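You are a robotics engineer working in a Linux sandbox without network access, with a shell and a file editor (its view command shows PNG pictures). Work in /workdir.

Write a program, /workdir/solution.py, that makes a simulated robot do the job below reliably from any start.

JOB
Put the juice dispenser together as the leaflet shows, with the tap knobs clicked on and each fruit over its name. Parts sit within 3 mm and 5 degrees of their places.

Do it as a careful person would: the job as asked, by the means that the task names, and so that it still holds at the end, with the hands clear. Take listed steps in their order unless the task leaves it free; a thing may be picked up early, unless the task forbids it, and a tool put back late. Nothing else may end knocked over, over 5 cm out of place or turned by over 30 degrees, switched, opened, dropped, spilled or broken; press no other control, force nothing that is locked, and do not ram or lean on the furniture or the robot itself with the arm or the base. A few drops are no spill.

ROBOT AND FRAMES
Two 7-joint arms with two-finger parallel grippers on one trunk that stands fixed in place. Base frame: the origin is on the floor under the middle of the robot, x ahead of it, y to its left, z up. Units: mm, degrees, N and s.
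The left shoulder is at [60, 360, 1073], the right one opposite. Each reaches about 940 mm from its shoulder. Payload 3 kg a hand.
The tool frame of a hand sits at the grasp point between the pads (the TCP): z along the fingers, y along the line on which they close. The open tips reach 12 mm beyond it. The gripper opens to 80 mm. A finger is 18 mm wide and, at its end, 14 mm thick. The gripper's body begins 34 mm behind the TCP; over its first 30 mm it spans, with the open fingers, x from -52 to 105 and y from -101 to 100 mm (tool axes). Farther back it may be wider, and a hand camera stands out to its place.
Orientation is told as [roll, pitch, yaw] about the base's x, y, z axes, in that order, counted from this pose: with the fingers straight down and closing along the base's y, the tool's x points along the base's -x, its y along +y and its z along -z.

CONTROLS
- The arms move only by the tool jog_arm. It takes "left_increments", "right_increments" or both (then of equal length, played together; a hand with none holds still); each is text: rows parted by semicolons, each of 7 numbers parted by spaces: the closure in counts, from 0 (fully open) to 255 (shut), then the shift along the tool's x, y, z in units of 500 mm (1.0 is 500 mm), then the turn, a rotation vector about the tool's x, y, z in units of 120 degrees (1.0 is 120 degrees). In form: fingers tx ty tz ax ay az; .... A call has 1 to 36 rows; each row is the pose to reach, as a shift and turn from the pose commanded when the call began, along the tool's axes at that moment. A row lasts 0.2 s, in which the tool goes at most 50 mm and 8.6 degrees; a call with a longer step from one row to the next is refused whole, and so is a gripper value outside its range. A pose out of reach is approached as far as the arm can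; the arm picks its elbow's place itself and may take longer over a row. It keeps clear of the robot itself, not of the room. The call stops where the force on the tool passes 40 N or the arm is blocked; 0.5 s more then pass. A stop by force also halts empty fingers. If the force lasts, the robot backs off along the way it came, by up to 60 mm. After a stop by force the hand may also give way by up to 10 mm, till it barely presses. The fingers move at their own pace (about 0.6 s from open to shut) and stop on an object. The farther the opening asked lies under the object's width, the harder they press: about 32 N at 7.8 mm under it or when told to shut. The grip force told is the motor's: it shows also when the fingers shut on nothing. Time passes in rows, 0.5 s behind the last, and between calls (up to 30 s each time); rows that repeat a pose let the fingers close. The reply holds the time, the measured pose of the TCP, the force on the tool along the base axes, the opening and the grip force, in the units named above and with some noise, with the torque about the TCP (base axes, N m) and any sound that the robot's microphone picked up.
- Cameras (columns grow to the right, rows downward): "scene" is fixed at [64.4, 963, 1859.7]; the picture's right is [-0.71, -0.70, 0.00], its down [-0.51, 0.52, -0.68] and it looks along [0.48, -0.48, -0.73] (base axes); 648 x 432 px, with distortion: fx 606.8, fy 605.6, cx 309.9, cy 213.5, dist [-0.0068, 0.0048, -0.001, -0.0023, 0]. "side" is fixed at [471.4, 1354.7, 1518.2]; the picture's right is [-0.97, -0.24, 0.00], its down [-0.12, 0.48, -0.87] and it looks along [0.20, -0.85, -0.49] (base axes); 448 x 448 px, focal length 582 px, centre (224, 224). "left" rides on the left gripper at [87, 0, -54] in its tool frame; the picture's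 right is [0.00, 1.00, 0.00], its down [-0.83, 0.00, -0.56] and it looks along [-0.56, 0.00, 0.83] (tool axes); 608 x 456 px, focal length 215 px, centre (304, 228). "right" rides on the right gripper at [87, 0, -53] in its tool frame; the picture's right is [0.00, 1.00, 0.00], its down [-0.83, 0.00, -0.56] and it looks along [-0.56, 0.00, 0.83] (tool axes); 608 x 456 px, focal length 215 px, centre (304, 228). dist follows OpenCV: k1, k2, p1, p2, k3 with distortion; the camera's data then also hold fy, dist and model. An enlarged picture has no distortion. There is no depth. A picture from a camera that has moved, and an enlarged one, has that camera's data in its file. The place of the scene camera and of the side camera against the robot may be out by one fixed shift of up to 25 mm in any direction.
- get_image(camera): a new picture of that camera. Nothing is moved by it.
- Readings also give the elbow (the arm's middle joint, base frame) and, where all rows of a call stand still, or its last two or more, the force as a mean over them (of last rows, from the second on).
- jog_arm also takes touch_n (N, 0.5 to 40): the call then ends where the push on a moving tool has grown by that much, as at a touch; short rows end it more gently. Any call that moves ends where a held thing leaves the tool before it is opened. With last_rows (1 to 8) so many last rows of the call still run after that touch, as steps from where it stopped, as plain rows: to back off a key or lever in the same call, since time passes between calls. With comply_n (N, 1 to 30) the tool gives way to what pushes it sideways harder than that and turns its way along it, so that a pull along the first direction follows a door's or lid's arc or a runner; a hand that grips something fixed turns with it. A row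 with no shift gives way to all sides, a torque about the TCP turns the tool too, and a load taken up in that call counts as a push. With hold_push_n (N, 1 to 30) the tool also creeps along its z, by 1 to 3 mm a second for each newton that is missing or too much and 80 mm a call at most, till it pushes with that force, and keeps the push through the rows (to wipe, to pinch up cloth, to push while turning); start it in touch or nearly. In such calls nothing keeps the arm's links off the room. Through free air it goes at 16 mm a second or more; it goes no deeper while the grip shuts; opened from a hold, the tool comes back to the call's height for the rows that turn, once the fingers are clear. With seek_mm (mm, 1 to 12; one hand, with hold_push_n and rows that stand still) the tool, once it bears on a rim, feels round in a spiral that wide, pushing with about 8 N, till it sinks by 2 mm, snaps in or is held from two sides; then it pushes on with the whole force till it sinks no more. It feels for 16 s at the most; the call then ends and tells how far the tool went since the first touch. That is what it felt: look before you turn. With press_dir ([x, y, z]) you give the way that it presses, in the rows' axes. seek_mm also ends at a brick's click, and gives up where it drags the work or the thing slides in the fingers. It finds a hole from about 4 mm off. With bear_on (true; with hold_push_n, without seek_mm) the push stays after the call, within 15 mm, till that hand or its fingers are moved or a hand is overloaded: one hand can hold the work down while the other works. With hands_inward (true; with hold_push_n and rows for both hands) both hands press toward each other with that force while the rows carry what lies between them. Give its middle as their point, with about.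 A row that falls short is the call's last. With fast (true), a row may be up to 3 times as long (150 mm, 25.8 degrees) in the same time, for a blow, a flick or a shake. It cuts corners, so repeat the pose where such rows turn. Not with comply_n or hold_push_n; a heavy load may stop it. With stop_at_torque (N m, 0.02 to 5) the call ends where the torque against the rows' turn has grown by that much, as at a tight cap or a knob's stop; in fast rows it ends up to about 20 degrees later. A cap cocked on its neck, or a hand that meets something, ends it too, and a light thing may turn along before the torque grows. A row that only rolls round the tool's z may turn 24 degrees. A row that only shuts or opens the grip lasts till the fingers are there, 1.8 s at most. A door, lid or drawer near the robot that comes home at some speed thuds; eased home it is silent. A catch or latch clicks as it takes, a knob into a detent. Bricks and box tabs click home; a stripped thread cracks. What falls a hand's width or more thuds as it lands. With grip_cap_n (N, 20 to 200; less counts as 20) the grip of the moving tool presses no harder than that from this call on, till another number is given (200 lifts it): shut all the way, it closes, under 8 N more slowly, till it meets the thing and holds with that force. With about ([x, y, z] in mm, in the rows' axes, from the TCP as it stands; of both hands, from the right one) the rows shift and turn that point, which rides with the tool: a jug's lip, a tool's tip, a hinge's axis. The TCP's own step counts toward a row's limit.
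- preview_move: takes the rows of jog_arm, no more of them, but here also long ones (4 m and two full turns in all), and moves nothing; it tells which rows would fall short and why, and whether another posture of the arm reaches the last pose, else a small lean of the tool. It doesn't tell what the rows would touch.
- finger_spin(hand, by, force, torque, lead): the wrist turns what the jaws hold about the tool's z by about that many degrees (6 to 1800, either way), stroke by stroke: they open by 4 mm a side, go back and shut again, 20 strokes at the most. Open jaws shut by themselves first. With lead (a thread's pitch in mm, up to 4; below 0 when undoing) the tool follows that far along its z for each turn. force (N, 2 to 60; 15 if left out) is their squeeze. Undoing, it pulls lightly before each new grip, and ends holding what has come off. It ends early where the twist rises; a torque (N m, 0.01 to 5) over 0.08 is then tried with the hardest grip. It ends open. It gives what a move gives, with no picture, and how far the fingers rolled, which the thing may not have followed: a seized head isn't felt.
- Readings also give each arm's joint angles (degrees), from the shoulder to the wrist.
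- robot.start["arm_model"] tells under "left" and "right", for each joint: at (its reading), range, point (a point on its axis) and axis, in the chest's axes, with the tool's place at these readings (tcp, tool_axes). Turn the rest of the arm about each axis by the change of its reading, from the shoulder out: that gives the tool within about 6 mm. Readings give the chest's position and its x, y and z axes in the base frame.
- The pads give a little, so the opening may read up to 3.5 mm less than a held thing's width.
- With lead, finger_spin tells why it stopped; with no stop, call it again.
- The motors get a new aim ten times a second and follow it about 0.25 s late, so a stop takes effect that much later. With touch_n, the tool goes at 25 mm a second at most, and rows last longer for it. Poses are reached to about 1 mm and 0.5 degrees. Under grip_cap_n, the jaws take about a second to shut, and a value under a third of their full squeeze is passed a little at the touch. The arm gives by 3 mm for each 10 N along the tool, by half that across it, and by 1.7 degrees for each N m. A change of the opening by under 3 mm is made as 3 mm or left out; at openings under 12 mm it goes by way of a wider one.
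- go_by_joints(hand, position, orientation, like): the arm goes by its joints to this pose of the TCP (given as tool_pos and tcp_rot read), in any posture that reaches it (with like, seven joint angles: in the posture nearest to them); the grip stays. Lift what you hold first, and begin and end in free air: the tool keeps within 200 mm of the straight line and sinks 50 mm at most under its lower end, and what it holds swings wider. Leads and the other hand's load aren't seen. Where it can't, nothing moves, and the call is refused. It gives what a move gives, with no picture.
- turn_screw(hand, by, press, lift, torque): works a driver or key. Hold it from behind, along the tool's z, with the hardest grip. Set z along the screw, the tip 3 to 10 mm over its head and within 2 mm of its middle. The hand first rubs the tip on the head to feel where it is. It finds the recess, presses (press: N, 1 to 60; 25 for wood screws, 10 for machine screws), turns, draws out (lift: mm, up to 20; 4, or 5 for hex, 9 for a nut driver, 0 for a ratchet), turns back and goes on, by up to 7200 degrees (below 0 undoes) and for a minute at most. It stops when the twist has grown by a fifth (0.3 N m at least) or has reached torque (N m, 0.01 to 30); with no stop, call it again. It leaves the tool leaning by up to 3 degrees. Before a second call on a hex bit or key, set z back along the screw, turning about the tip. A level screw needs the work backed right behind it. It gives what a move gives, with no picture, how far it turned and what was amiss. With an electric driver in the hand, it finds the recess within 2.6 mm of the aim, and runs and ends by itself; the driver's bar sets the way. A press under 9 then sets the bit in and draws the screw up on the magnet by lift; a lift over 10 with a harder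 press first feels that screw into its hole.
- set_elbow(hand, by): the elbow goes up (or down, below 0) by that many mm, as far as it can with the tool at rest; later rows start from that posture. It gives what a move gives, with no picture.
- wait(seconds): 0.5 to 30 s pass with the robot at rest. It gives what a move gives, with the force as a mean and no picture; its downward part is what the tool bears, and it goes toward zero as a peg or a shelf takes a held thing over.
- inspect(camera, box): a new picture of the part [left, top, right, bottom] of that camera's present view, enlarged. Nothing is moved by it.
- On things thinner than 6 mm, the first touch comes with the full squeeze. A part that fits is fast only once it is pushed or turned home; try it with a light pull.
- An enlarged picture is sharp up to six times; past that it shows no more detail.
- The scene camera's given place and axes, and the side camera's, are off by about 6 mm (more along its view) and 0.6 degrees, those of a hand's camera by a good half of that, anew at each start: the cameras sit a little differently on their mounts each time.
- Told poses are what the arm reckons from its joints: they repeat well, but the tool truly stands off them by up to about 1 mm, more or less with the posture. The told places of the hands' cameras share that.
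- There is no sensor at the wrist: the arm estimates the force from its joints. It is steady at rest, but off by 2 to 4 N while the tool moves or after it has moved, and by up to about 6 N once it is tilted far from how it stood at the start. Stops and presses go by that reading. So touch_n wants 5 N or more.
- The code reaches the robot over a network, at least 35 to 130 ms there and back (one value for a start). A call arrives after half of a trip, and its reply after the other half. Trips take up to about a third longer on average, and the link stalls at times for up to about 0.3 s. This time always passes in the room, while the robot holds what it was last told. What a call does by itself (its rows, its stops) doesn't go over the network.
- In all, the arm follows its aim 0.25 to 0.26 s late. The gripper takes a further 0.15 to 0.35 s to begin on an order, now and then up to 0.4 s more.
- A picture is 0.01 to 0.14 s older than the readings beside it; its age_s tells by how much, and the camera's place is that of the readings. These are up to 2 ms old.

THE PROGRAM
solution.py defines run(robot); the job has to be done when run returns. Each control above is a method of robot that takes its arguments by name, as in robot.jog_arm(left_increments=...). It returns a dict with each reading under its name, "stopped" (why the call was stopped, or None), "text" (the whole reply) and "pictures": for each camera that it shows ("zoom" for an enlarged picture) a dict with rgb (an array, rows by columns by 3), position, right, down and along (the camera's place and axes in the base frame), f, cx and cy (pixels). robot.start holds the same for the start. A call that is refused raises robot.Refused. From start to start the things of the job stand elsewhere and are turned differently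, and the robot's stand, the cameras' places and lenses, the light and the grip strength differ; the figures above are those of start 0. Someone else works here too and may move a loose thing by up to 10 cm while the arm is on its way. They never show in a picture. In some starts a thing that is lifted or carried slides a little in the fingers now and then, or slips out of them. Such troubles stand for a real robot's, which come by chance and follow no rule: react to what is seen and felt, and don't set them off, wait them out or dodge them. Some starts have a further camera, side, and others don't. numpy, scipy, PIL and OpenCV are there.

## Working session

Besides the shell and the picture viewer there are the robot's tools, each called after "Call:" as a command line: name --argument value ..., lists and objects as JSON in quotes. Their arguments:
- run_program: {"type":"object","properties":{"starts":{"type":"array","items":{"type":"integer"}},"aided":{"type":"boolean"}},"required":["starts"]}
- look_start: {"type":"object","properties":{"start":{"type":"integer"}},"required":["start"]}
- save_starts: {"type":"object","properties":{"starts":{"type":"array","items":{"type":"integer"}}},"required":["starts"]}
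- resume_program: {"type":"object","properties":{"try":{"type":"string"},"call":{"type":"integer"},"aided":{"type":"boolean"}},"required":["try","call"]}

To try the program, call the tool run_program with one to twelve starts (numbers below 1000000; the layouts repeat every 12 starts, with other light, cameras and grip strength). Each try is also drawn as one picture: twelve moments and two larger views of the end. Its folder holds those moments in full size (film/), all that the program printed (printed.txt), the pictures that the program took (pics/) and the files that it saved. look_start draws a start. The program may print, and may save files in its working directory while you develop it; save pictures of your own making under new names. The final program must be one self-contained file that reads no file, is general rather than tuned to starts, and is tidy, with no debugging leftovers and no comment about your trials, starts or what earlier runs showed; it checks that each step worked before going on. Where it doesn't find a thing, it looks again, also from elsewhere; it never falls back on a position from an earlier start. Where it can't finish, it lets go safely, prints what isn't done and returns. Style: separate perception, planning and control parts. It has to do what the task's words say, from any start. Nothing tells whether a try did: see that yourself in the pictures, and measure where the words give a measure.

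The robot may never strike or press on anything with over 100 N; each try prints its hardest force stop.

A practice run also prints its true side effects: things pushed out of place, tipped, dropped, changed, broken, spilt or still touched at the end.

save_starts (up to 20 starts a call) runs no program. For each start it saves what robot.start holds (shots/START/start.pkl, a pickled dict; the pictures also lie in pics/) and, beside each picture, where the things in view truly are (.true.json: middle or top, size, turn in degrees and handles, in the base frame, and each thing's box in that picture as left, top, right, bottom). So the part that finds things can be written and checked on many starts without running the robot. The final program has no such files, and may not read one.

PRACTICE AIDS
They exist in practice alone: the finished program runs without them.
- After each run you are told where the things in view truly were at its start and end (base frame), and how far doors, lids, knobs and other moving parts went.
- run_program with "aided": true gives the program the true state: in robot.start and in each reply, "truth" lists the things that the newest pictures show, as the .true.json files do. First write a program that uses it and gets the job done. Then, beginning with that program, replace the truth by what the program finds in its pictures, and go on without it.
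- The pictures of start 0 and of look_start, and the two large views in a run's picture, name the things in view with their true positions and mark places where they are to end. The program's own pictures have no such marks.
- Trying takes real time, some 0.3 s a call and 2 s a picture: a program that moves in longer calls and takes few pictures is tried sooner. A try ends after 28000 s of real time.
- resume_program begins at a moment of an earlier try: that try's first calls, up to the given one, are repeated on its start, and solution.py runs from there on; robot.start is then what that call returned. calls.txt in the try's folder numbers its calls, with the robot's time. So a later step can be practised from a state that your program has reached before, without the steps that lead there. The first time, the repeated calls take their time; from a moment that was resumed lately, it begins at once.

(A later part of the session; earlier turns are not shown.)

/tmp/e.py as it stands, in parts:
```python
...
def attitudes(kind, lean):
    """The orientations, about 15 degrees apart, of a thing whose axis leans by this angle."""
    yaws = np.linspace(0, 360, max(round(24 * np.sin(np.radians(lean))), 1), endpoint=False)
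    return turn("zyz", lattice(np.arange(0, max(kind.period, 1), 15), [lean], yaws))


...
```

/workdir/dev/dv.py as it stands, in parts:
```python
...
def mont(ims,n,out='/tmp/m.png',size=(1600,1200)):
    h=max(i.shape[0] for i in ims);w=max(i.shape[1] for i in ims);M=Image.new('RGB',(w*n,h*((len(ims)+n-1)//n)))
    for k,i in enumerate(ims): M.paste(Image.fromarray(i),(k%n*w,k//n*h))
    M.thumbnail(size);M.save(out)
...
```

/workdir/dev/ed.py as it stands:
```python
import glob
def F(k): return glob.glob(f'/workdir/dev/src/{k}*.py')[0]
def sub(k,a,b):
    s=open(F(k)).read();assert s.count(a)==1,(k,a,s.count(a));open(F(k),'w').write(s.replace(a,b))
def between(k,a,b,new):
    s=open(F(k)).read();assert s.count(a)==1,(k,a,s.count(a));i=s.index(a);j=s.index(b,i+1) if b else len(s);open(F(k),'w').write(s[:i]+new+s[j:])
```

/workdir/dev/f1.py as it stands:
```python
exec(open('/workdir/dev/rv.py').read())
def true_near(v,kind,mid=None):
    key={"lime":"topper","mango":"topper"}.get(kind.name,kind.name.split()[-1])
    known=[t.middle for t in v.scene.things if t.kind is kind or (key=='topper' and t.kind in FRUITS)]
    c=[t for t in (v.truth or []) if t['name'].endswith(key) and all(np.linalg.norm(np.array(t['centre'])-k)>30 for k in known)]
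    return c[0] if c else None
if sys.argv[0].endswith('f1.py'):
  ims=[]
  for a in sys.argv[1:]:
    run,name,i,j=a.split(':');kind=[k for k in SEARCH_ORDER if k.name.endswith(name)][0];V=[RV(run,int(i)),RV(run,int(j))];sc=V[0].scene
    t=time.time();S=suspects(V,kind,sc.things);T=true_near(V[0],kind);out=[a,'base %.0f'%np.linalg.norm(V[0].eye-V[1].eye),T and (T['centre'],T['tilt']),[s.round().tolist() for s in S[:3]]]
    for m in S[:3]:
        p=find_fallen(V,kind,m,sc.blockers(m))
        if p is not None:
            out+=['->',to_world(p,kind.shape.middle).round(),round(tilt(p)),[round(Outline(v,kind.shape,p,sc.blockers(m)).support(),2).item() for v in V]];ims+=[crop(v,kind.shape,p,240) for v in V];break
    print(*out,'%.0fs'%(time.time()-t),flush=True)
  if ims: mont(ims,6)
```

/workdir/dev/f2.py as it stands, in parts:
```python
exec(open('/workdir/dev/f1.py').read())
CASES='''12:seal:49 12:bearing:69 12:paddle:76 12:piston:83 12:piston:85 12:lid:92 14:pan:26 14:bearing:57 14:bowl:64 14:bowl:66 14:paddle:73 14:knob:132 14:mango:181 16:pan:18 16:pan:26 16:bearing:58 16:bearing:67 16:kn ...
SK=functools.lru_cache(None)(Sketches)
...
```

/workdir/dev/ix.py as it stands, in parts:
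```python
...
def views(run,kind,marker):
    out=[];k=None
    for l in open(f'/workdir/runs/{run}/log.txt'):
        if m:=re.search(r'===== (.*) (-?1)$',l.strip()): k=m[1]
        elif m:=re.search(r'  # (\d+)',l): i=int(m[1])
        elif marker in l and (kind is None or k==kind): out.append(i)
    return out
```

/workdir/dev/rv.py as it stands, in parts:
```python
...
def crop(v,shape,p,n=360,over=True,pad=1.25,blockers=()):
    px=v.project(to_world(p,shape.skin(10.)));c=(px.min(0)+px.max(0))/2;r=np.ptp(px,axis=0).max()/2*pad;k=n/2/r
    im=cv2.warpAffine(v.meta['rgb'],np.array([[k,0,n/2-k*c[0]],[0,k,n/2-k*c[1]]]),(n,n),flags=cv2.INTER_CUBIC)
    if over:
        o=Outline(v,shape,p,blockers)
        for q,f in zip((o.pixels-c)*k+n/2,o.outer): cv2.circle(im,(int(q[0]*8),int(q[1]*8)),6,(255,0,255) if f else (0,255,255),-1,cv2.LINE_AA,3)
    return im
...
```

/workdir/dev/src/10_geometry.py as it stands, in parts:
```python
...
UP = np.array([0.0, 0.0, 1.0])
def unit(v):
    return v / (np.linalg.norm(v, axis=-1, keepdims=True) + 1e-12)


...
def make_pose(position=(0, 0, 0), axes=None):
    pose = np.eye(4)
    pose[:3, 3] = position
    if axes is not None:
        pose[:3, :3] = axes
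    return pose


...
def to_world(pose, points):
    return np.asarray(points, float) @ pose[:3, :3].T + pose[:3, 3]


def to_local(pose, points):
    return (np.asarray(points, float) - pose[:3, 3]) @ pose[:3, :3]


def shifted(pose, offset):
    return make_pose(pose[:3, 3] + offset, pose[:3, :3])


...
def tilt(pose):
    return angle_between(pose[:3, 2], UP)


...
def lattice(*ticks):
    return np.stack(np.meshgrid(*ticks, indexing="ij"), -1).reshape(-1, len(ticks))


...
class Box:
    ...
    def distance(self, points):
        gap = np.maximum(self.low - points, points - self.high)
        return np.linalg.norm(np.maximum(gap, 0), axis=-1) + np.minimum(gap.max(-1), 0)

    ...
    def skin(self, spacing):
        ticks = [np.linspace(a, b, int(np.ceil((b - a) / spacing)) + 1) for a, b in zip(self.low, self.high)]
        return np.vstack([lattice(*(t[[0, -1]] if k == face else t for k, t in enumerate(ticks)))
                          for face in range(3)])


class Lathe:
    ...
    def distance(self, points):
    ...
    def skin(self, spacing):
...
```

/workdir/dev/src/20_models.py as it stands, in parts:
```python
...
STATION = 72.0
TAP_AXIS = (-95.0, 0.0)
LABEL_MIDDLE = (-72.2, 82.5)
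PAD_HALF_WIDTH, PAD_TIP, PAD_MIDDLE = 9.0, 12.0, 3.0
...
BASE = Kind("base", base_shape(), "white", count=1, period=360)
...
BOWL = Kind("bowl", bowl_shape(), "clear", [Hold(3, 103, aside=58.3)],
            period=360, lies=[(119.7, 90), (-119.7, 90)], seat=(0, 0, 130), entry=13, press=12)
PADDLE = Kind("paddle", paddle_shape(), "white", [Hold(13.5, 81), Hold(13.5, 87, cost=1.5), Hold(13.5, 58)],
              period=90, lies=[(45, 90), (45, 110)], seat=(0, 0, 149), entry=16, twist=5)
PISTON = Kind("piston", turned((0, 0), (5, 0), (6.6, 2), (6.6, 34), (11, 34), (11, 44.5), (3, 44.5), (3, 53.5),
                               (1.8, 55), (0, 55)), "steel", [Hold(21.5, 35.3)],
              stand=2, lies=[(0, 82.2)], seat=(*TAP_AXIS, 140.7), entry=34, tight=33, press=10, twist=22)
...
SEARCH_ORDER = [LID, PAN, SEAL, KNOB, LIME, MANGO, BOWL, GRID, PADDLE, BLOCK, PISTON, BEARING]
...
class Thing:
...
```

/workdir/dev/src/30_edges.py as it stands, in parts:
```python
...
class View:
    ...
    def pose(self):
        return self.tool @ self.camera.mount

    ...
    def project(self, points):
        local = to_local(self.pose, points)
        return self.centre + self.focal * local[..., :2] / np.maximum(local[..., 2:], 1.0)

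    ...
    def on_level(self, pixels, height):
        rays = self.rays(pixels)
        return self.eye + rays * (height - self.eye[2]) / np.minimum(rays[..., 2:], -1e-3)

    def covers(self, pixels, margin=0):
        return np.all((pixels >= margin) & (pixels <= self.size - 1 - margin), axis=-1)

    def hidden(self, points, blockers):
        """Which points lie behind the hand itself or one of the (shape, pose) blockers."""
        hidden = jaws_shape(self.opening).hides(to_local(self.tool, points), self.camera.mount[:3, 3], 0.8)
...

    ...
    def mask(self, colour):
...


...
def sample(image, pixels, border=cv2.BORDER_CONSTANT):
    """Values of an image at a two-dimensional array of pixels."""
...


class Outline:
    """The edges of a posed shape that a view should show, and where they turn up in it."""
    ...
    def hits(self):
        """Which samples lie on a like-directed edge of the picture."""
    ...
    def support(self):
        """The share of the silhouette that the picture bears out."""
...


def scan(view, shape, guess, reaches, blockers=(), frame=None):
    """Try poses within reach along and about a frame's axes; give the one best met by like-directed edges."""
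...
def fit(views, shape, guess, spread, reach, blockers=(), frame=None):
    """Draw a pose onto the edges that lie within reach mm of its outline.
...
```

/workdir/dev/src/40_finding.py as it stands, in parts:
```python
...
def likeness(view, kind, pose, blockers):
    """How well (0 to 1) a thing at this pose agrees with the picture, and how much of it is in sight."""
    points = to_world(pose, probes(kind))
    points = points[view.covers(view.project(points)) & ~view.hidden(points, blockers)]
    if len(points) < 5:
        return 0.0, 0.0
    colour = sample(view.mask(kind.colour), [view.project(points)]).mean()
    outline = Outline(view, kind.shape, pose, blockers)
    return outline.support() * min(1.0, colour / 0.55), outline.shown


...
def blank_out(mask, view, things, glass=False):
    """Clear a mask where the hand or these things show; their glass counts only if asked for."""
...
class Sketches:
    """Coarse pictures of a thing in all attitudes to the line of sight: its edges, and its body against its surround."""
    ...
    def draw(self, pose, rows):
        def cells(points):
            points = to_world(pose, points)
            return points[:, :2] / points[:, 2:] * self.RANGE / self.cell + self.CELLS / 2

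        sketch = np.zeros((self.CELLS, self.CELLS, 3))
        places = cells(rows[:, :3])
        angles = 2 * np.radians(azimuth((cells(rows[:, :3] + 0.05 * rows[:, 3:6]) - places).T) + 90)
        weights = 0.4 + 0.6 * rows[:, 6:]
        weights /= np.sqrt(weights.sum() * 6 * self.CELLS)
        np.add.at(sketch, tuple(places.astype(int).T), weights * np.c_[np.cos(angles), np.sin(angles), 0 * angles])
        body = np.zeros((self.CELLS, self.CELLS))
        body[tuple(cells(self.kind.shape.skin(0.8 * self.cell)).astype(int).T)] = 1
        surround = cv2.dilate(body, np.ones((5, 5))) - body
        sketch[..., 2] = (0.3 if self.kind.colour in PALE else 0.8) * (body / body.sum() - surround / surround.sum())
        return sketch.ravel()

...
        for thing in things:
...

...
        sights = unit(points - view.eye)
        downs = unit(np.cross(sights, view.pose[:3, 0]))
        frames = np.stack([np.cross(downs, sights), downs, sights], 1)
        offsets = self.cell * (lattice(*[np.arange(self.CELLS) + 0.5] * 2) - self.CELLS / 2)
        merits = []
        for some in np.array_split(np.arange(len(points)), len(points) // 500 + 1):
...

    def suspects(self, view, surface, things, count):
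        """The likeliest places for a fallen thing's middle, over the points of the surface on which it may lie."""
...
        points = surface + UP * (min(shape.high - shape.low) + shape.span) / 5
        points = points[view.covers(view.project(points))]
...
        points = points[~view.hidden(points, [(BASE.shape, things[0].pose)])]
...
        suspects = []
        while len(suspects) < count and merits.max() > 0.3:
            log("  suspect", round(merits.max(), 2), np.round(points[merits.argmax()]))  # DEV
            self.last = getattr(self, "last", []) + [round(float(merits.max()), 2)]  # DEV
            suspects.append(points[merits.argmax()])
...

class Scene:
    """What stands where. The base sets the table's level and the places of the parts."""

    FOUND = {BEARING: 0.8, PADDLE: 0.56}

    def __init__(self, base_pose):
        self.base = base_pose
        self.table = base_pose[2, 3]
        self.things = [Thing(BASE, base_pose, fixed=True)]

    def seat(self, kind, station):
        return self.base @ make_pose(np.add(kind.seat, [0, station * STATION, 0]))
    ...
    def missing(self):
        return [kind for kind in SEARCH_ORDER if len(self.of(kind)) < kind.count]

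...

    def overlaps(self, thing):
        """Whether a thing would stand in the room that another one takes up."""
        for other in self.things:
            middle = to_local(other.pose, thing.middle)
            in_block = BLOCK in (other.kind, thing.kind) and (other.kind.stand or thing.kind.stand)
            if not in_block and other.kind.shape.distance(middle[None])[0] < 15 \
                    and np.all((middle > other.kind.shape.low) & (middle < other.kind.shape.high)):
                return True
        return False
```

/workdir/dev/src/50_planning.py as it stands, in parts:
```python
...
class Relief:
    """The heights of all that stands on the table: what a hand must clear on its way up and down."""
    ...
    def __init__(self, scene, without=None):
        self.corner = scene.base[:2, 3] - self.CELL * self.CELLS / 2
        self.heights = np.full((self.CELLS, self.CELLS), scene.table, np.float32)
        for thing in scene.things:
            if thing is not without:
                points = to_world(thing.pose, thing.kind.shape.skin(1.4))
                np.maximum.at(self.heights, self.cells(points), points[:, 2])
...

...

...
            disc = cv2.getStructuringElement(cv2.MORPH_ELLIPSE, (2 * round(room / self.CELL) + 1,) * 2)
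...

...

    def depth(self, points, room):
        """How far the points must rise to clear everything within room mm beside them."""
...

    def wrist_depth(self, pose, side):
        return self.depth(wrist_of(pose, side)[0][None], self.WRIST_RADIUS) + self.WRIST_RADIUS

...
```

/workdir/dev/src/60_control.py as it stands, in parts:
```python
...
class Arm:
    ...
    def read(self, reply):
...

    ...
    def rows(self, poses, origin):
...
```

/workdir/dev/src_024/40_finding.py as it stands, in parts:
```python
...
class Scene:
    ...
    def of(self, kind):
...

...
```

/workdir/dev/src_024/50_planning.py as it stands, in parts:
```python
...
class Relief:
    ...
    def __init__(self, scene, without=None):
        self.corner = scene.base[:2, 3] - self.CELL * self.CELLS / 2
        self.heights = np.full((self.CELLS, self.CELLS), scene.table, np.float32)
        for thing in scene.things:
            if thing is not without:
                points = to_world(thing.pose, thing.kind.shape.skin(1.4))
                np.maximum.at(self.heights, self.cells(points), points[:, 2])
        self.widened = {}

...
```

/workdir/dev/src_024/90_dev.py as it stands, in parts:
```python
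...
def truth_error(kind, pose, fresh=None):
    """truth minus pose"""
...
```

View /tmp/m.png

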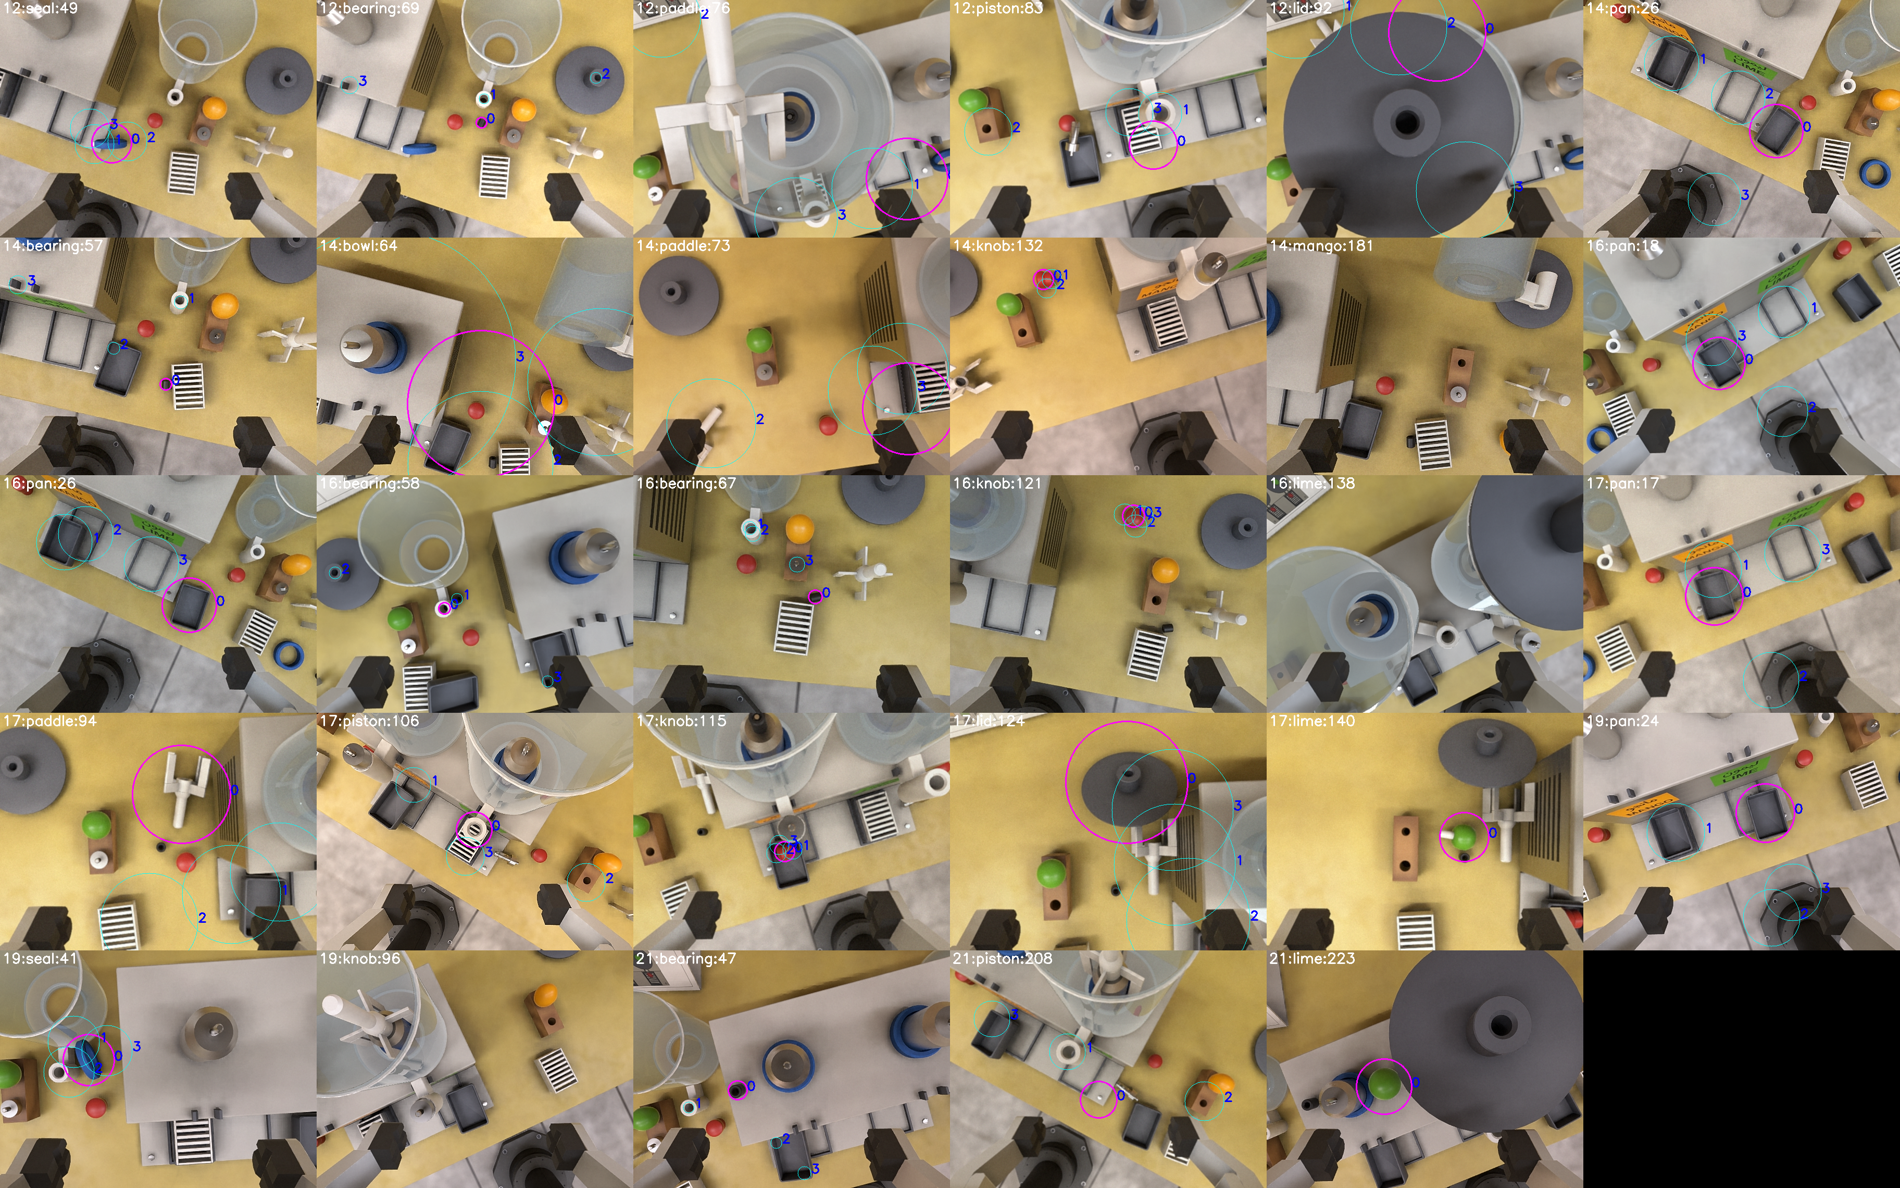

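```bash
cd /workdir && python3 - <<'E'
exec(open('dev/ed.py').read())
between('40','    def match(self, view, points):','class Scene:','''    def features(self, view, things, scale):
        """Edge directions that no known thing accounts for, and the sought colour, as one image."""
        grain = view.grain.copy()
        for thing in things:
            outline = Outline(view, thing.kind.shape, thing.pose, [(BASE.shape, things[0].pose)])
            strokes = outline.pixels[:, None] + outline.normals[:, None, ::-1] * [[4, -4], [-4, 4]]
            cv2.polylines(grain, strokes.round().astype(np.int32), False, (0, 0), int(3 + 2 * scale))
        grain = cv2.GaussianBlur(blank_out(grain, view, []), (0, 0), 0.75 * self.cell * scale)
        colour = blank_out(view.mask(self.kind.colour), view, [thing for thing in things if thing.kind is self.kind])
        return np.dstack([grain / (np.linalg.norm(grain, axis=2, keepdims=True) + 0.15), colour])

    def match(self, view, features, points):
        """The merit of each attitude with the middle at each point, and the axes of the sight line to each point."""
        sights = unit(points - view.eye)
        downs = unit(np.cross(sights, view.pose[:3, 0]))
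        frames = np.stack([np.cross(downs, sights), downs, sights], 1)
        offsets = self.cell * (lattice(*[np.arange(self.CELLS) + 0.5] * 2) - self.CELLS / 2)
        merits = []
        for some in np.array_split(np.arange(len(points)), len(points) // 500 + 1):
            patches = sample(features, view.project(points[some, None] + offsets @ frames[some, :2]))
            merits.append(patches.reshape(len(some), -1) @ self.sketches.T)
        return np.vstack(merits), frames

    def suspects(self, view, surface, things, count):
        """The likeliest places for a fallen thing's middle, over the points of the surface on which it may lie."""
        shape, scale = self.kind.shape, view.scale(surface.mean(0))
        features = self.features(view, things, scale)
        signs = cv2.blur(np.abs(features), (int(shape.span * scale) | 1,) * 2)
        signs = (signs[..., 2] > 0.06) & (signs[..., :2].sum(2) > 0.1)
        points = surface + UP * (min(shape.high - shape.low) + shape.span) / 5
        points = points[view.covers(view.project(points))]
        points = points[signs[tuple(view.project(points).round().astype(int).T[::-1])]]
        points = points[~view.hidden(points, [(BASE.shape, things[0].pose)])]
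        merits = self.match(view, features, points)[0].max(1) if len(points) else np.zeros(1)
        suspects = []
        while len(suspects) < count and merits.max() > 0.3:
            log("  suspect", round(merits.max(), 2), np.round(points[merits.argmax()]))  # DEV
            self.last = getattr(self, "last", []) + [round(float(merits.max()), 2)]  # DEV
            suspects.append(points[merits.argmax()])
            asides = np.linalg.norm(np.cross(points - view.eye, unit(suspects[-1] - view.eye)), axis=1)
            merits[asides < 0.75 * shape.span] = 0
        return suspects

    def poses(self, view, middle, things, count):
        """A few unlike poses near a point at which the thing agrees best with the picture."""
        ticks = self.cell * np.arange(-6, 7)
        points = middle + lattice(ticks, ticks) @ view.pose[:3, :2].T
        points = np.vstack([view.eye + share * (points - view.eye) for share in (0.92, 1, 1.08)])
        merits, frames = self.match(view, self.features(view, things, view.scale(middle)), points)
        places, merits, poses = merits.argmax(0), merits.max(0), []
        for _ in range(count):
            best = merits.argmax()
            axes = frames[places[best]].T @ self.attitudes[best]
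            poses.append(make_pose(points[places[best]] - axes @ self.kind.shape.middle, axes))
            merits -= 0.08 * (self.attitudes[:, :, 2] @ self.attitudes[best, :, 2] > 0.9)
            merits[best] = -np.inf
        return poses


''')
between('50','    def surface(self','    def wrist_depth','''    def widened(self, room):
        """The greatest height within room mm of each cell."""
        if room not in self.maps:
            disc = cv2.getStructuringElement(cv2.MORPH_ELLIPSE, (2 * round(room / self.CELL) + 1,) * 2)
            self.maps[room] = cv2.dilate(self.heights, disc)
        return self.maps[room]

    def surface(self, spot, spacing, overhang):
        """Points around a spot over which a thing may lie, if its middle can overhang its support that far."""
        points = spot + lattice(*[np.arange(-280, 280, spacing)] * 2, [0])
        low, high = (self.widened(room)[self.cells(points)] for room in (0, overhang))
        return np.vstack([np.c_[points[:, :2], low], np.c_[points[:, :2], high][high > low + 20]])

    def depth(self, points, room):
        """How far the points must rise to clear everything within room mm beside them."""
        return (self.widened(room)[self.cells(points)] - points[:, 2]).max()

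''')
sub('50','self.widened = {}','self.maps = {}')
E
sed -i 's/surface(v.on_level(v.centre,sc.table),300,1.3\*sk.cell)/surface(v.on_level(v.centre,sc.table),1.3*sk.cell,kind.shape.span\/2)/; s/14:bowl:64/14:bowl:64 14:bowl:66/; s/12:piston:83/12:piston:83 12:piston:85/; s/17:piston:106/17:piston:106 17:piston:108/; s/21:piston:208/21:piston:208 21:piston:210/' dev/f2.py; python3 dev/f2.py piston paddle lid bowl
```

```text
12:paddle:76 [0.55, 0.5, 0.49, 0.47] [315, 250, 236, 279] 1152 0 1.0s
12:piston:83 [0.56, 0.54, 0.5, 0.49] [218, 74, 128, 194] 312 0 1.3s
12:piston:85 [0.66, 0.59, 0.58, 0.53] [344, 361, 353, 150] 312 0 1.6s
12:lid:92 [0.73, 0.59, 0.57, 0.57] [18, 359, 305, 278] 312 0 0.8s
14:bowl:64 [0.42, 0.38, 0.37, 0.31] [13, 131, 264, 233] 4416 1 1.2s
14:bowl:66 [0.35, 0.34, 0.3] [324, 317, 193] 4416 0 1.1s
14:paddle:73 [0.43, 0.4, 0.38] [32, 292, 278] 1152 0 0.5s
17:paddle:94 [0.61, 0.48, 0.35, 0.31] [22, 136, 191, 149] 1152 0 0.7s
17:piston:106 [0.58, 0.57, 0.52, 0.51] None 312 0 1.7s
17:piston:108 [0.54, 0.5, 0.44, 0.41] None 312 0 1.6s
17:lid:124 [1.08, 0.73, 0.32] [10, 124, 221] 312 0 0.6s
21:piston:208 [0.58, 0.54, 0.53, 0.53] None 312 0 1.5s
21:piston:210 [0.53, 0.52, 0.49, 0.48] None 312 0 1.6s
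```

View /tmp/m.png

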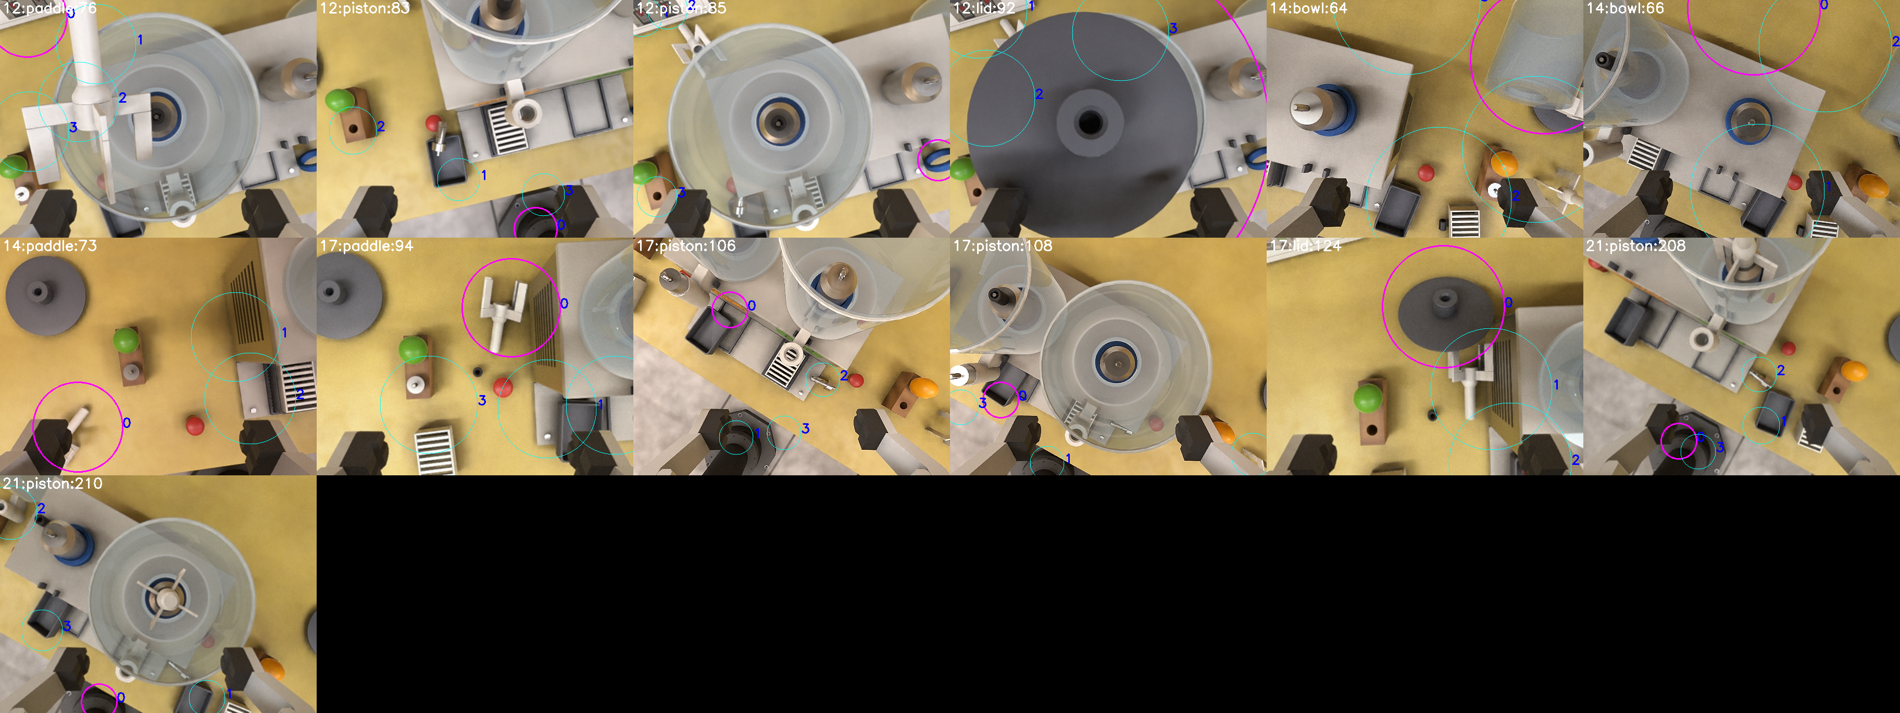

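```bash
cd /workdir && python3 - <<'E'
exec(open('dev/f2.py').read())
ims=[]
sk=SK(PISTON)
for s,i,px in ((17,106,(365,278)),(21,208,(335,268)),(12,83,(236,270))):
    v=RV(f'025_start{s}',i);sc=v.scene;m=v.on_level(px,sc.table+(10 if s!=12 else 25))
    P=sk.poses(v,m,sc.things,2)
    F=sk.features(v,sc.things,v.scale(m))
    ims.append(crop(v,PISTON.shape,P[0],300,False,1.6))
    ims+=[crop(v,PISTON.shape,p,300,True,1.6) for p in P]
    rgb=v.meta['rgb'];v.meta['rgb']=np.clip(np.dstack([128+127*F[...,0],128+127*F[...,1],255*F[...,2]]),0,255).astype(np.uint8)
    ims.append(crop(v,PISTON.shape,P[0],300,False,1.6));print(v.scale(m))
mont(ims,4)
E
```

```text
0.925835980044029
0.9496467834211493
1.191957855483395
```

View /tmp/m.png

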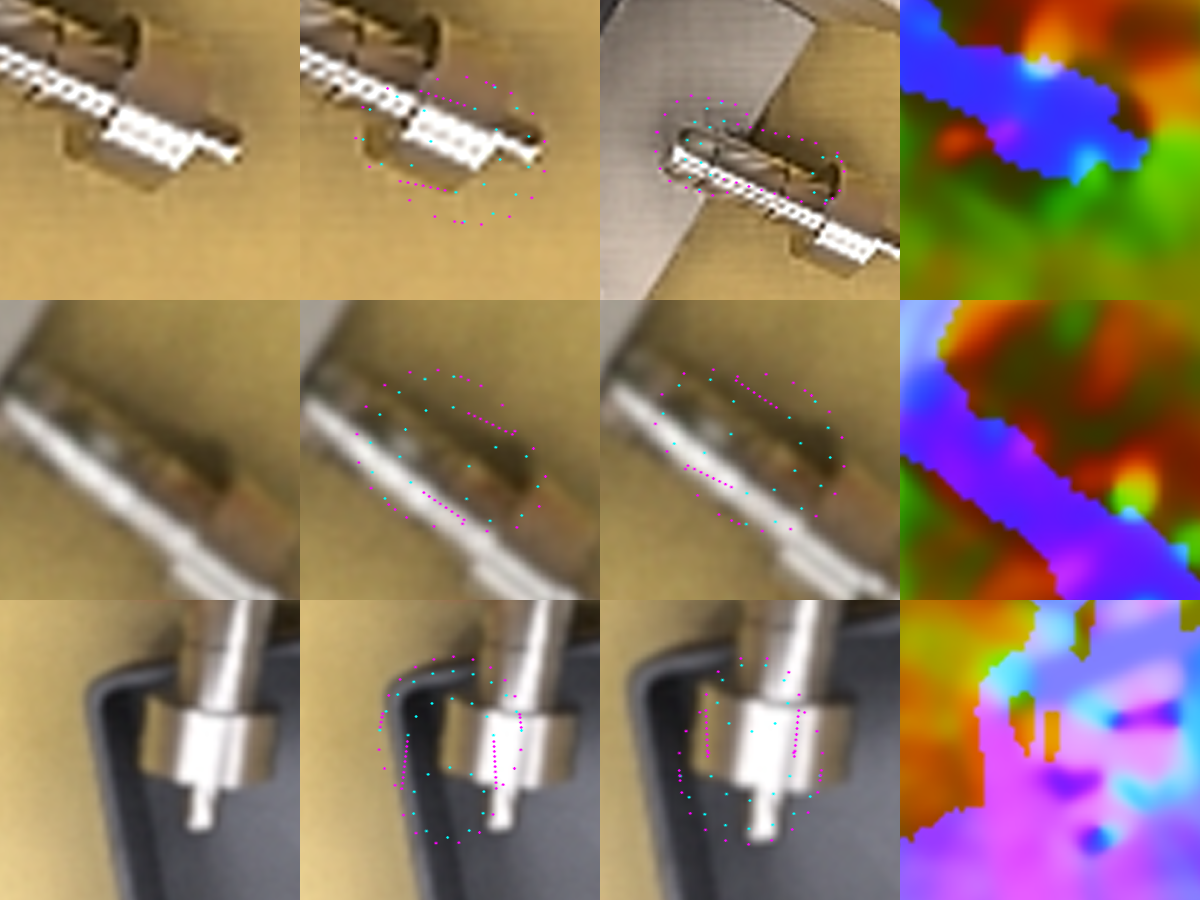

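```bash
cd /workdir && python3 - <<'E'
exec(open('dev/ed.py').read())
sub('40','''        weights = 0.4 + 0.6 * rows[:, 6:]
        weights /= np.sqrt(weights.sum() * 6 * self.CELLS)
        np.add.at(sketch, tuple(places.astype(int).T), weights * np.c_[np.cos(angles), np.sin(angles), 0 * angles])
''','''        grain = (0.2 + 0.3 * rows[:, 6:]) * np.c_[np.cos(angles), np.sin(angles), 0 * angles]
        np.add.at(sketch, tuple(places.astype(int).T), grain)
        sketch /= np.maximum(np.linalg.norm(sketch, axis=2, keepdims=True), 1)
        sketch /= 0.7 * self.CELLS * np.linalg.norm(cv2.GaussianBlur(sketch, (0, 0), 1.0))
''')
sub('40','''class Scene:
    """What stands where. The base sets the table's level and the places of the parts."""
''','''def fit_fallen(views, kind, guesses, blockers):
    """Draw rough poses from the first view onto the edges of both; give those that agree with both, best first."""
    shape, rated = kind.shape, []
    for pose in guesses:
        middle = to_world(pose, shape.middle)
        sight = make_pose(middle, Rotation.align_vectors([middle - views[0].eye], [UP])[0].as_matrix())
        pose = scan(views[1], shape, pose, [0, 0, 20 + shape.span / 3, 0, 0, 0], blockers, sight)
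        for reach in (2 + shape.span / 12, 1 + shape.span / 30, 1):
            pose = fit(views, shape, pose, [5, 5, 5, 8, 8, 8], reach, blockers)
        outlines = [Outline(view, shape, pose, blockers) for view in views]
        rated.append((sum((outline.hits() - 0.2 - 0.2 * outline.outer).sum() for outline in outlines), pose))
    return [pose for _, pose in sorted(rated, key=lambda rating: -rating[0])]


class Scene:
    """What stands where. The base sets the table's level and the places of the parts.

    A part is astray from when the jaws close on it until it is seen at rest again.
    """
''')
sub('40','''        self.things = [Thing(BASE, base_pose, fixed=True)]
''','''        self.things = [Thing(BASE, base_pose, fixed=True)]
        self.astray = None
''')
sub('40','if len(self.of(kind)) < kind.count]','if len(self.of(kind)) + (kind is self.astray) < kind.count]')
sub('40','''    def overlaps(self, thing):''','''    def clearance(self, points):
        """How far points lie from the table and from all that stands on it."""
        gaps = [shape.distance(to_local(pose, points)) for shape, pose in self.blockers(points.mean(0))]
        return np.min([points[:, 2] - self.table, *gaps], axis=0)

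    def borne(self, shape, pose):
        """The pose raised or lowered a little until something bears it; None if it floats or cuts into things."""
        points = to_world(pose, shape.skin(2))
        points = points[self.clearance(points) < 8]
        if not len(points):
            return None
        lifts = np.arange(4, -5, -0.5)
        gaps = np.array([self.clearance(points + lift * UP).min() for lift in lifts])
        if gaps[0] < -3 or gaps.min() > 2:
            return None
        touching = lifts[gaps < min(gaps[0], 0) - 0.1]
        return shifted(pose, (touching[0] + 0.3) * UP) if len(touching) else pose

    def find_fallen(self, views, sketches, middle):
        """How well two views agree with the astray part near a point, however it lies, and its pose."""
        kind, blockers = sketches.kind, self.blockers(middle)
        for pose in fit_fallen(views, kind, sketches.poses(views[0], middle, self.things, 14), blockers)[:4]:
            merit = min(alike * min(2.5 * shown, 1) for alike, shown in (likeness(view, kind, pose, blockers) for view in views))
            log("    fallen", round(merit, 2), np.round(to_world(pose, kind.shape.middle)), round(tilt(pose)), truth_error(kind, pose))  # DEV
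            pose = self.borne(kind.shape, pose) if merit > 0.45 else None
            if pose is not None:
                return merit, pose
        return 0.0, None

    def overlaps(self, thing):''')
sub('40','''    return outline.support() * min(1.0, colour / 0.55), outline.shown''','''    return outline.support() * min(1.0, colour / (0.2 if kind is PISTON and tilt(pose) > 20 else 0.55)), outline.shown''')
E
cat > dev/f3.py <<'E'
exec(open('/workdir/dev/f2.py').read())
ims=[]
for a in sys.argv[1:]:
    s,name,i,j=a.split(':');kind=[k for k in SEARCH_ORDER if k.name.endswith(name)][0];sk=SK(kind);V=[RV('025_start'+s,int(i)),RV('025_start'+s,int(j))];v=V[0];sc=v.scene;T=true_near(v,kind);t=time.time()
    S=sk.suspects(v,Relief(sc).surface(v.on_level(v.centre,sc.table),1.3*sk.cell,kind.shape.span/2),sc.things,4)
    R=[sc.find_fallen(V,sk,m) for m in S];m,p=max(R,key=lambda r:r[0])
    print(a,[round(float(r[0]),2) for r in R],T and (T['centre'],T['tilt']),p is not None and (to_world(p,kind.shape.middle).round(),round(tilt(p))),'%.0fs'%(time.time()-t),flush=True)
    if p is not None: ims+=[crop(v,kind.shape,p,220) for v in V]
mont(ims,8,size=(1800,1200))
E
python3 dev/f2.py piston; python3 dev/f3.py 12:seal:49:51 12:piston:83:85 17:piston:106:108 21:piston:208:210 12:lid:92:94 17:knob:115:117 16:bearing:58:60 14:bowl:64:66 19:pan:24:26 19:seal:41:43 21:bearing:47:49 21:lime:223:225 17:lid:124:126
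```

```text
12:piston:83 [0.41, 0.39, 0.39, 0.36] [219, 127, 192, 64] 312 0 1.6s
12:piston:85 [0.45, 0.42, 0.42, 0.37] [347, 312, 131, 346] 312 0 1.9s
17:piston:106 [0.44, 0.41, 0.41, 0.4] None 312 0 1.9s
17:piston:108 [0.41, 0.37, 0.36, 0.33] None 312 0 1.8s
21:piston:208 [0.46, 0.43, 0.4, 0.4] None 312 0 1.7s
21:piston:210 [0.42, 0.42, 0.4, 0.38] None 312 0 1.9sTraceback (most recent call last):
  File "/workdir/dev/f3.py", line 6, in <module>
    R=[sc.find_fallen(V,sk,m) for m in S];m,p=max(R,key=lambda r:r[0])
       ~~~~~~~~~~~~~~^^^^^^^^
  File "/workdir/dev/src/40_finding.py", line 434, in find_fallen
    log("    fallen", round(merit, 2), np.round(to_world(pose, kind.shape.middle)), round(tilt(pose)), truth_error(kind, pose))  # DEV
                                                                                                       ~~~~~~~~~~~^^^^^^^^^^^^
  File "/workdir/dev/src/90_dev.py", line 21, in truth_error
    c = [t for t in (REC.truth or []) if t["name"].endswith(key)]
                     ^^^^^^^^^
AttributeError: 'NoneType' object has no attribute 'truth'
```

View /tmp/m.png

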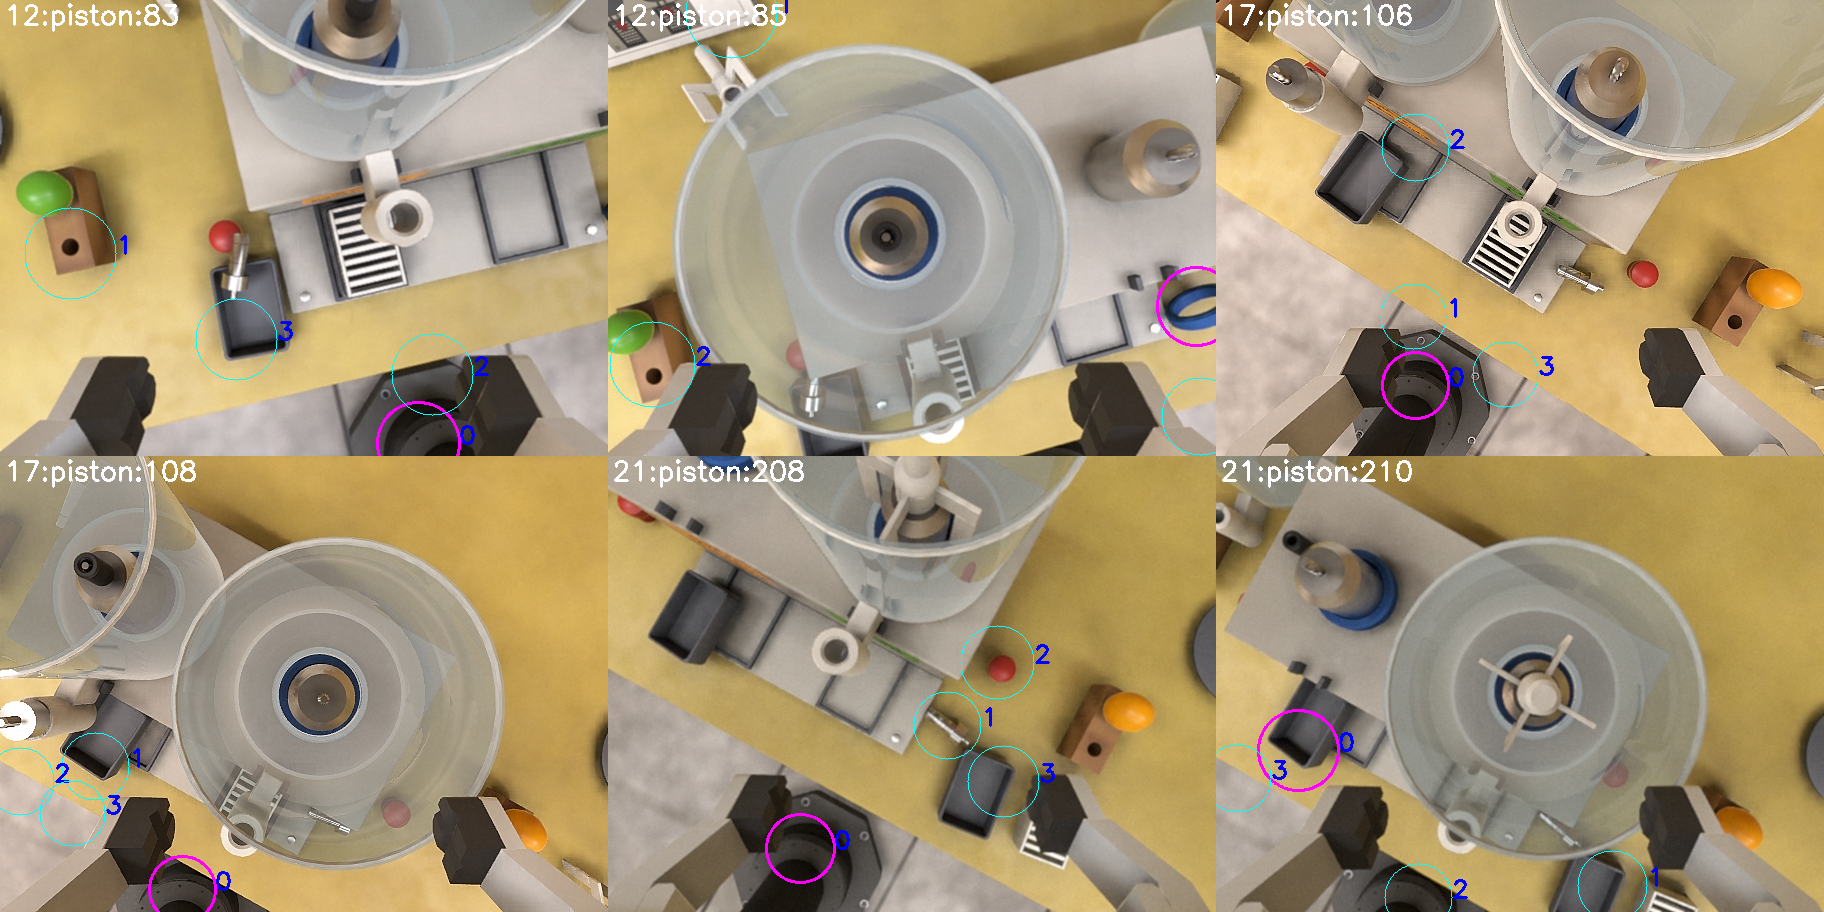

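```bash
cd /workdir && python3 - <<'E'
exec(open('dev/ed.py').read())
sub('90','(REC.truth or [])','(REC and REC.truth or [])')
sub('40','''        points = points[view.covers(view.project(points))]
        points = points[signs''','''        depths = to_local(things[0].pose, points)[:, 0]
        points = points[view.covers(view.project(points)) & (depths > TABLE_FRONT) & (depths < TABLE_BACK)]
        points = points[signs''')
sub('20','TAP_AXIS = (-95.0, 0.0)\n','TABLE_FRONT, TABLE_BACK = -235.0, 240.0\nTAP_AXIS = (-95.0, 0.0)\n')
E
cat > /tmp/v.py <<'E'
exec(open('/workdir/dev/f2.py').read())
C=[(12,PISTON,83,(238,268)),(17,PISTON,106,(365,278)),(21,PISTON,208,(338,272)),(17,PISTON,108,(330,365)),(21,PISTON,210,(343,373)),(14,PADDLE,73,None),(17,PADDLE,94,None),(14,BOWL,64,None)]
def variant(floor,mode,power):
    def features(self,view,things,scale):
        grain=view.grain*np.linalg.norm(view.grain,axis=2,keepdims=True)**power
        for thing in things:
            o=Outline(view,thing.kind.shape,thing.pose,[(BASE.shape,things[0].pose)])
            st=o.pixels[:,None]+o.normals[:,None,::-1]*[[4,-4],[-4,4]]
            cv2.polylines(grain,st.round().astype(np.int32),False,(0,0),int(3+2*scale))
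        grain=blank_out(grain,view,[])
        busy=np.minimum(2*cv2.GaussianBlur(np.linalg.norm(grain,axis=2),(0,0),.75*self.cell*scale),1)
        grain=cv2.GaussianBlur(grain,(0,0),.75*self.cell*scale)
        colour=blank_out(view.mask(self.kind.colour),view,[t for t in things if t.kind is self.kind])
        if mode=='busy': colour=busy
        if mode=='both': colour=colour*busy+colour
        if mode=='white': colour=2*view.mask('white')*busy
        if mode=='whitefree': colour=blank_out(view.mask('white'),view,things)+view.mask('white')*busy
        return np.dstack([grain/(np.linalg.norm(grain,axis=2,keepdims=True)+floor),colour])
    return features
D=[]
for s,k,i,px in C:
    v=RV(f'025_start{s}',i);sc=v.scene;sk=SK(k)
    if px is None: px=v.project(np.array(true_near(v,k)['centre'],float))
    D.append((v,sc,sk,Relief(sc).surface(v.on_level(v.centre,sc.table),1.3*sk.cell,k.shape.span/2),np.array(px)))
for floor,mode,power in itertools.product((.15,.3),('plain','busy','white','whitefree'),(0,1)):
    Sketches.features=variant(floor,mode,power);out=[]
    for v,sc,sk,surf,px in D:
        sk.last=[];S=sk.suspects(v,surf,sc.things,8)
        r=[i for i,p in enumerate(S) if np.linalg.norm(v.project(p)-px)/v.scale(p)<sk.kind.shape.span*.3]
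        out.append(f'{r[0]}({sk.last[r[0]]}/{sk.last[1-min(r[0],1)] if len(S)>1 else 0})' if r else '-')
    print(floor,mode,power,*out,flush=True)
E
sed -i 's/merits.max() > 0.3:/merits.max() > 0.15:/' dev/src/40_finding.py; python3 /tmp/v.py
```

```text
0.15 plain 0 2(0.35/0.39) 2(0.38/0.41) 0(0.43/0.4) - - 0(0.3/0.29) 0(0.61/0.3) 0(0.28/0.26)
0.15 plain 1 0(0.33/0.32) 1(0.35/0.36) 0(0.39/0.36) - - 1(0.26/0.26) 0(0.58/0.26) 1(0.22/0.24)
0.15 busy 0 - 3(0.41/0.53) 5(0.4/0.57) 3(0.34/0.49) 7(0.34/0.48) 0(0.36/0.35) 0(0.59/0.31) 1(0.21/0.23)
0.15 busy 1 - 3(0.37/0.5) 3(0.4/0.5) 4(0.25/0.47) 3(0.32/0.44) 1(0.29/0.33) 0(0.55/0.27) -
0.15 white 0 1(0.51/0.52) 1(0.46/0.57) 0(0.54/0.5) 0(0.44/0.43) 0(0.49/0.48) 0(0.39/0.26) 0(0.77/0.3) 0(0.26/0.21)
0.15 white 1 0(0.49/0.45) 1(0.42/0.44) 0(0.51/0.37) 1(0.32/0.42) 0(0.46/0.38) 0(0.31/0.19) 0(0.69/0.29) 0(0.15/0)
0.15 whitefree 0 - 1(0.47/0.49) 0(0.55/0.53) 0(0.44/0.44) 1(0.41/0.44) 0(0.38/0.24) 0(0.77/0.3) 0(0.39/0.2)
0.15 whitefree 1 2(0.32/0.42) 0(0.43/0.41) 0(0.52/0.45) 1(0.35/0.42) 1(0.38/0.38) 0(0.32/0) 0(0.73/0.29) 0(0.3/0)
0.3 plain 0 2(0.3/0.31) 1(0.33/0.33) 0(0.37/0.34) - - 1(0.24/0.24) 0(0.51/0.24) 1(0.23/0.24)
0.3 plain 1 1(0.27/0.27) 0(0.3/0.29) 0(0.33/0.3) - - 1(0.2/0.22) 0(0.49/0.21) 1(0.18/0.19)
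0.3 busy 0 - 3(0.35/0.46) 4(0.34/0.49) 4(0.28/0.43) 3(0.3/0.41) 1(0.3/0.31) 0(0.49/0.25) 1(0.15/0.16)
0.3 busy 1 - 3(0.31/0.44) 2(0.34/0.42) 4(0.2/0.4) 3(0.28/0.37) 1(0.23/0.29) 0(0.45/0.22) -
0.3 white 0 0(0.48/0.46) 1(0.41/0.5) 0(0.49/0.45) 1(0.37/0.38) 0(0.46/0.42) 0(0.33/0.22) 0(0.68/0.26) 0(0.2/0.15)
0.3 white 1 0(0.46/0.39) 0(0.37/0.36) 0(0.45/0.32) 1(0.27/0.36) 0(0.43/0.31) 0(0.26/0.15) 0(0.59/0.23) -
0.3 whitefree 0 3(0.31/0.44) 1(0.42/0.44) 0(0.5/0.48) 0(0.38/0.38) 1(0.37/0.38) 0(0.32/0.2) 0(0.69/0.25) 0(0.34/0)
0.3 whitefree 1 2(0.29/0.38) 0(0.38/0.37) 0(0.46/0.4) 1(0.3/0.36) 0(0.35/0.31) 0(0.26/0) 0(0.63/0.23) 0(0.25/0)
```

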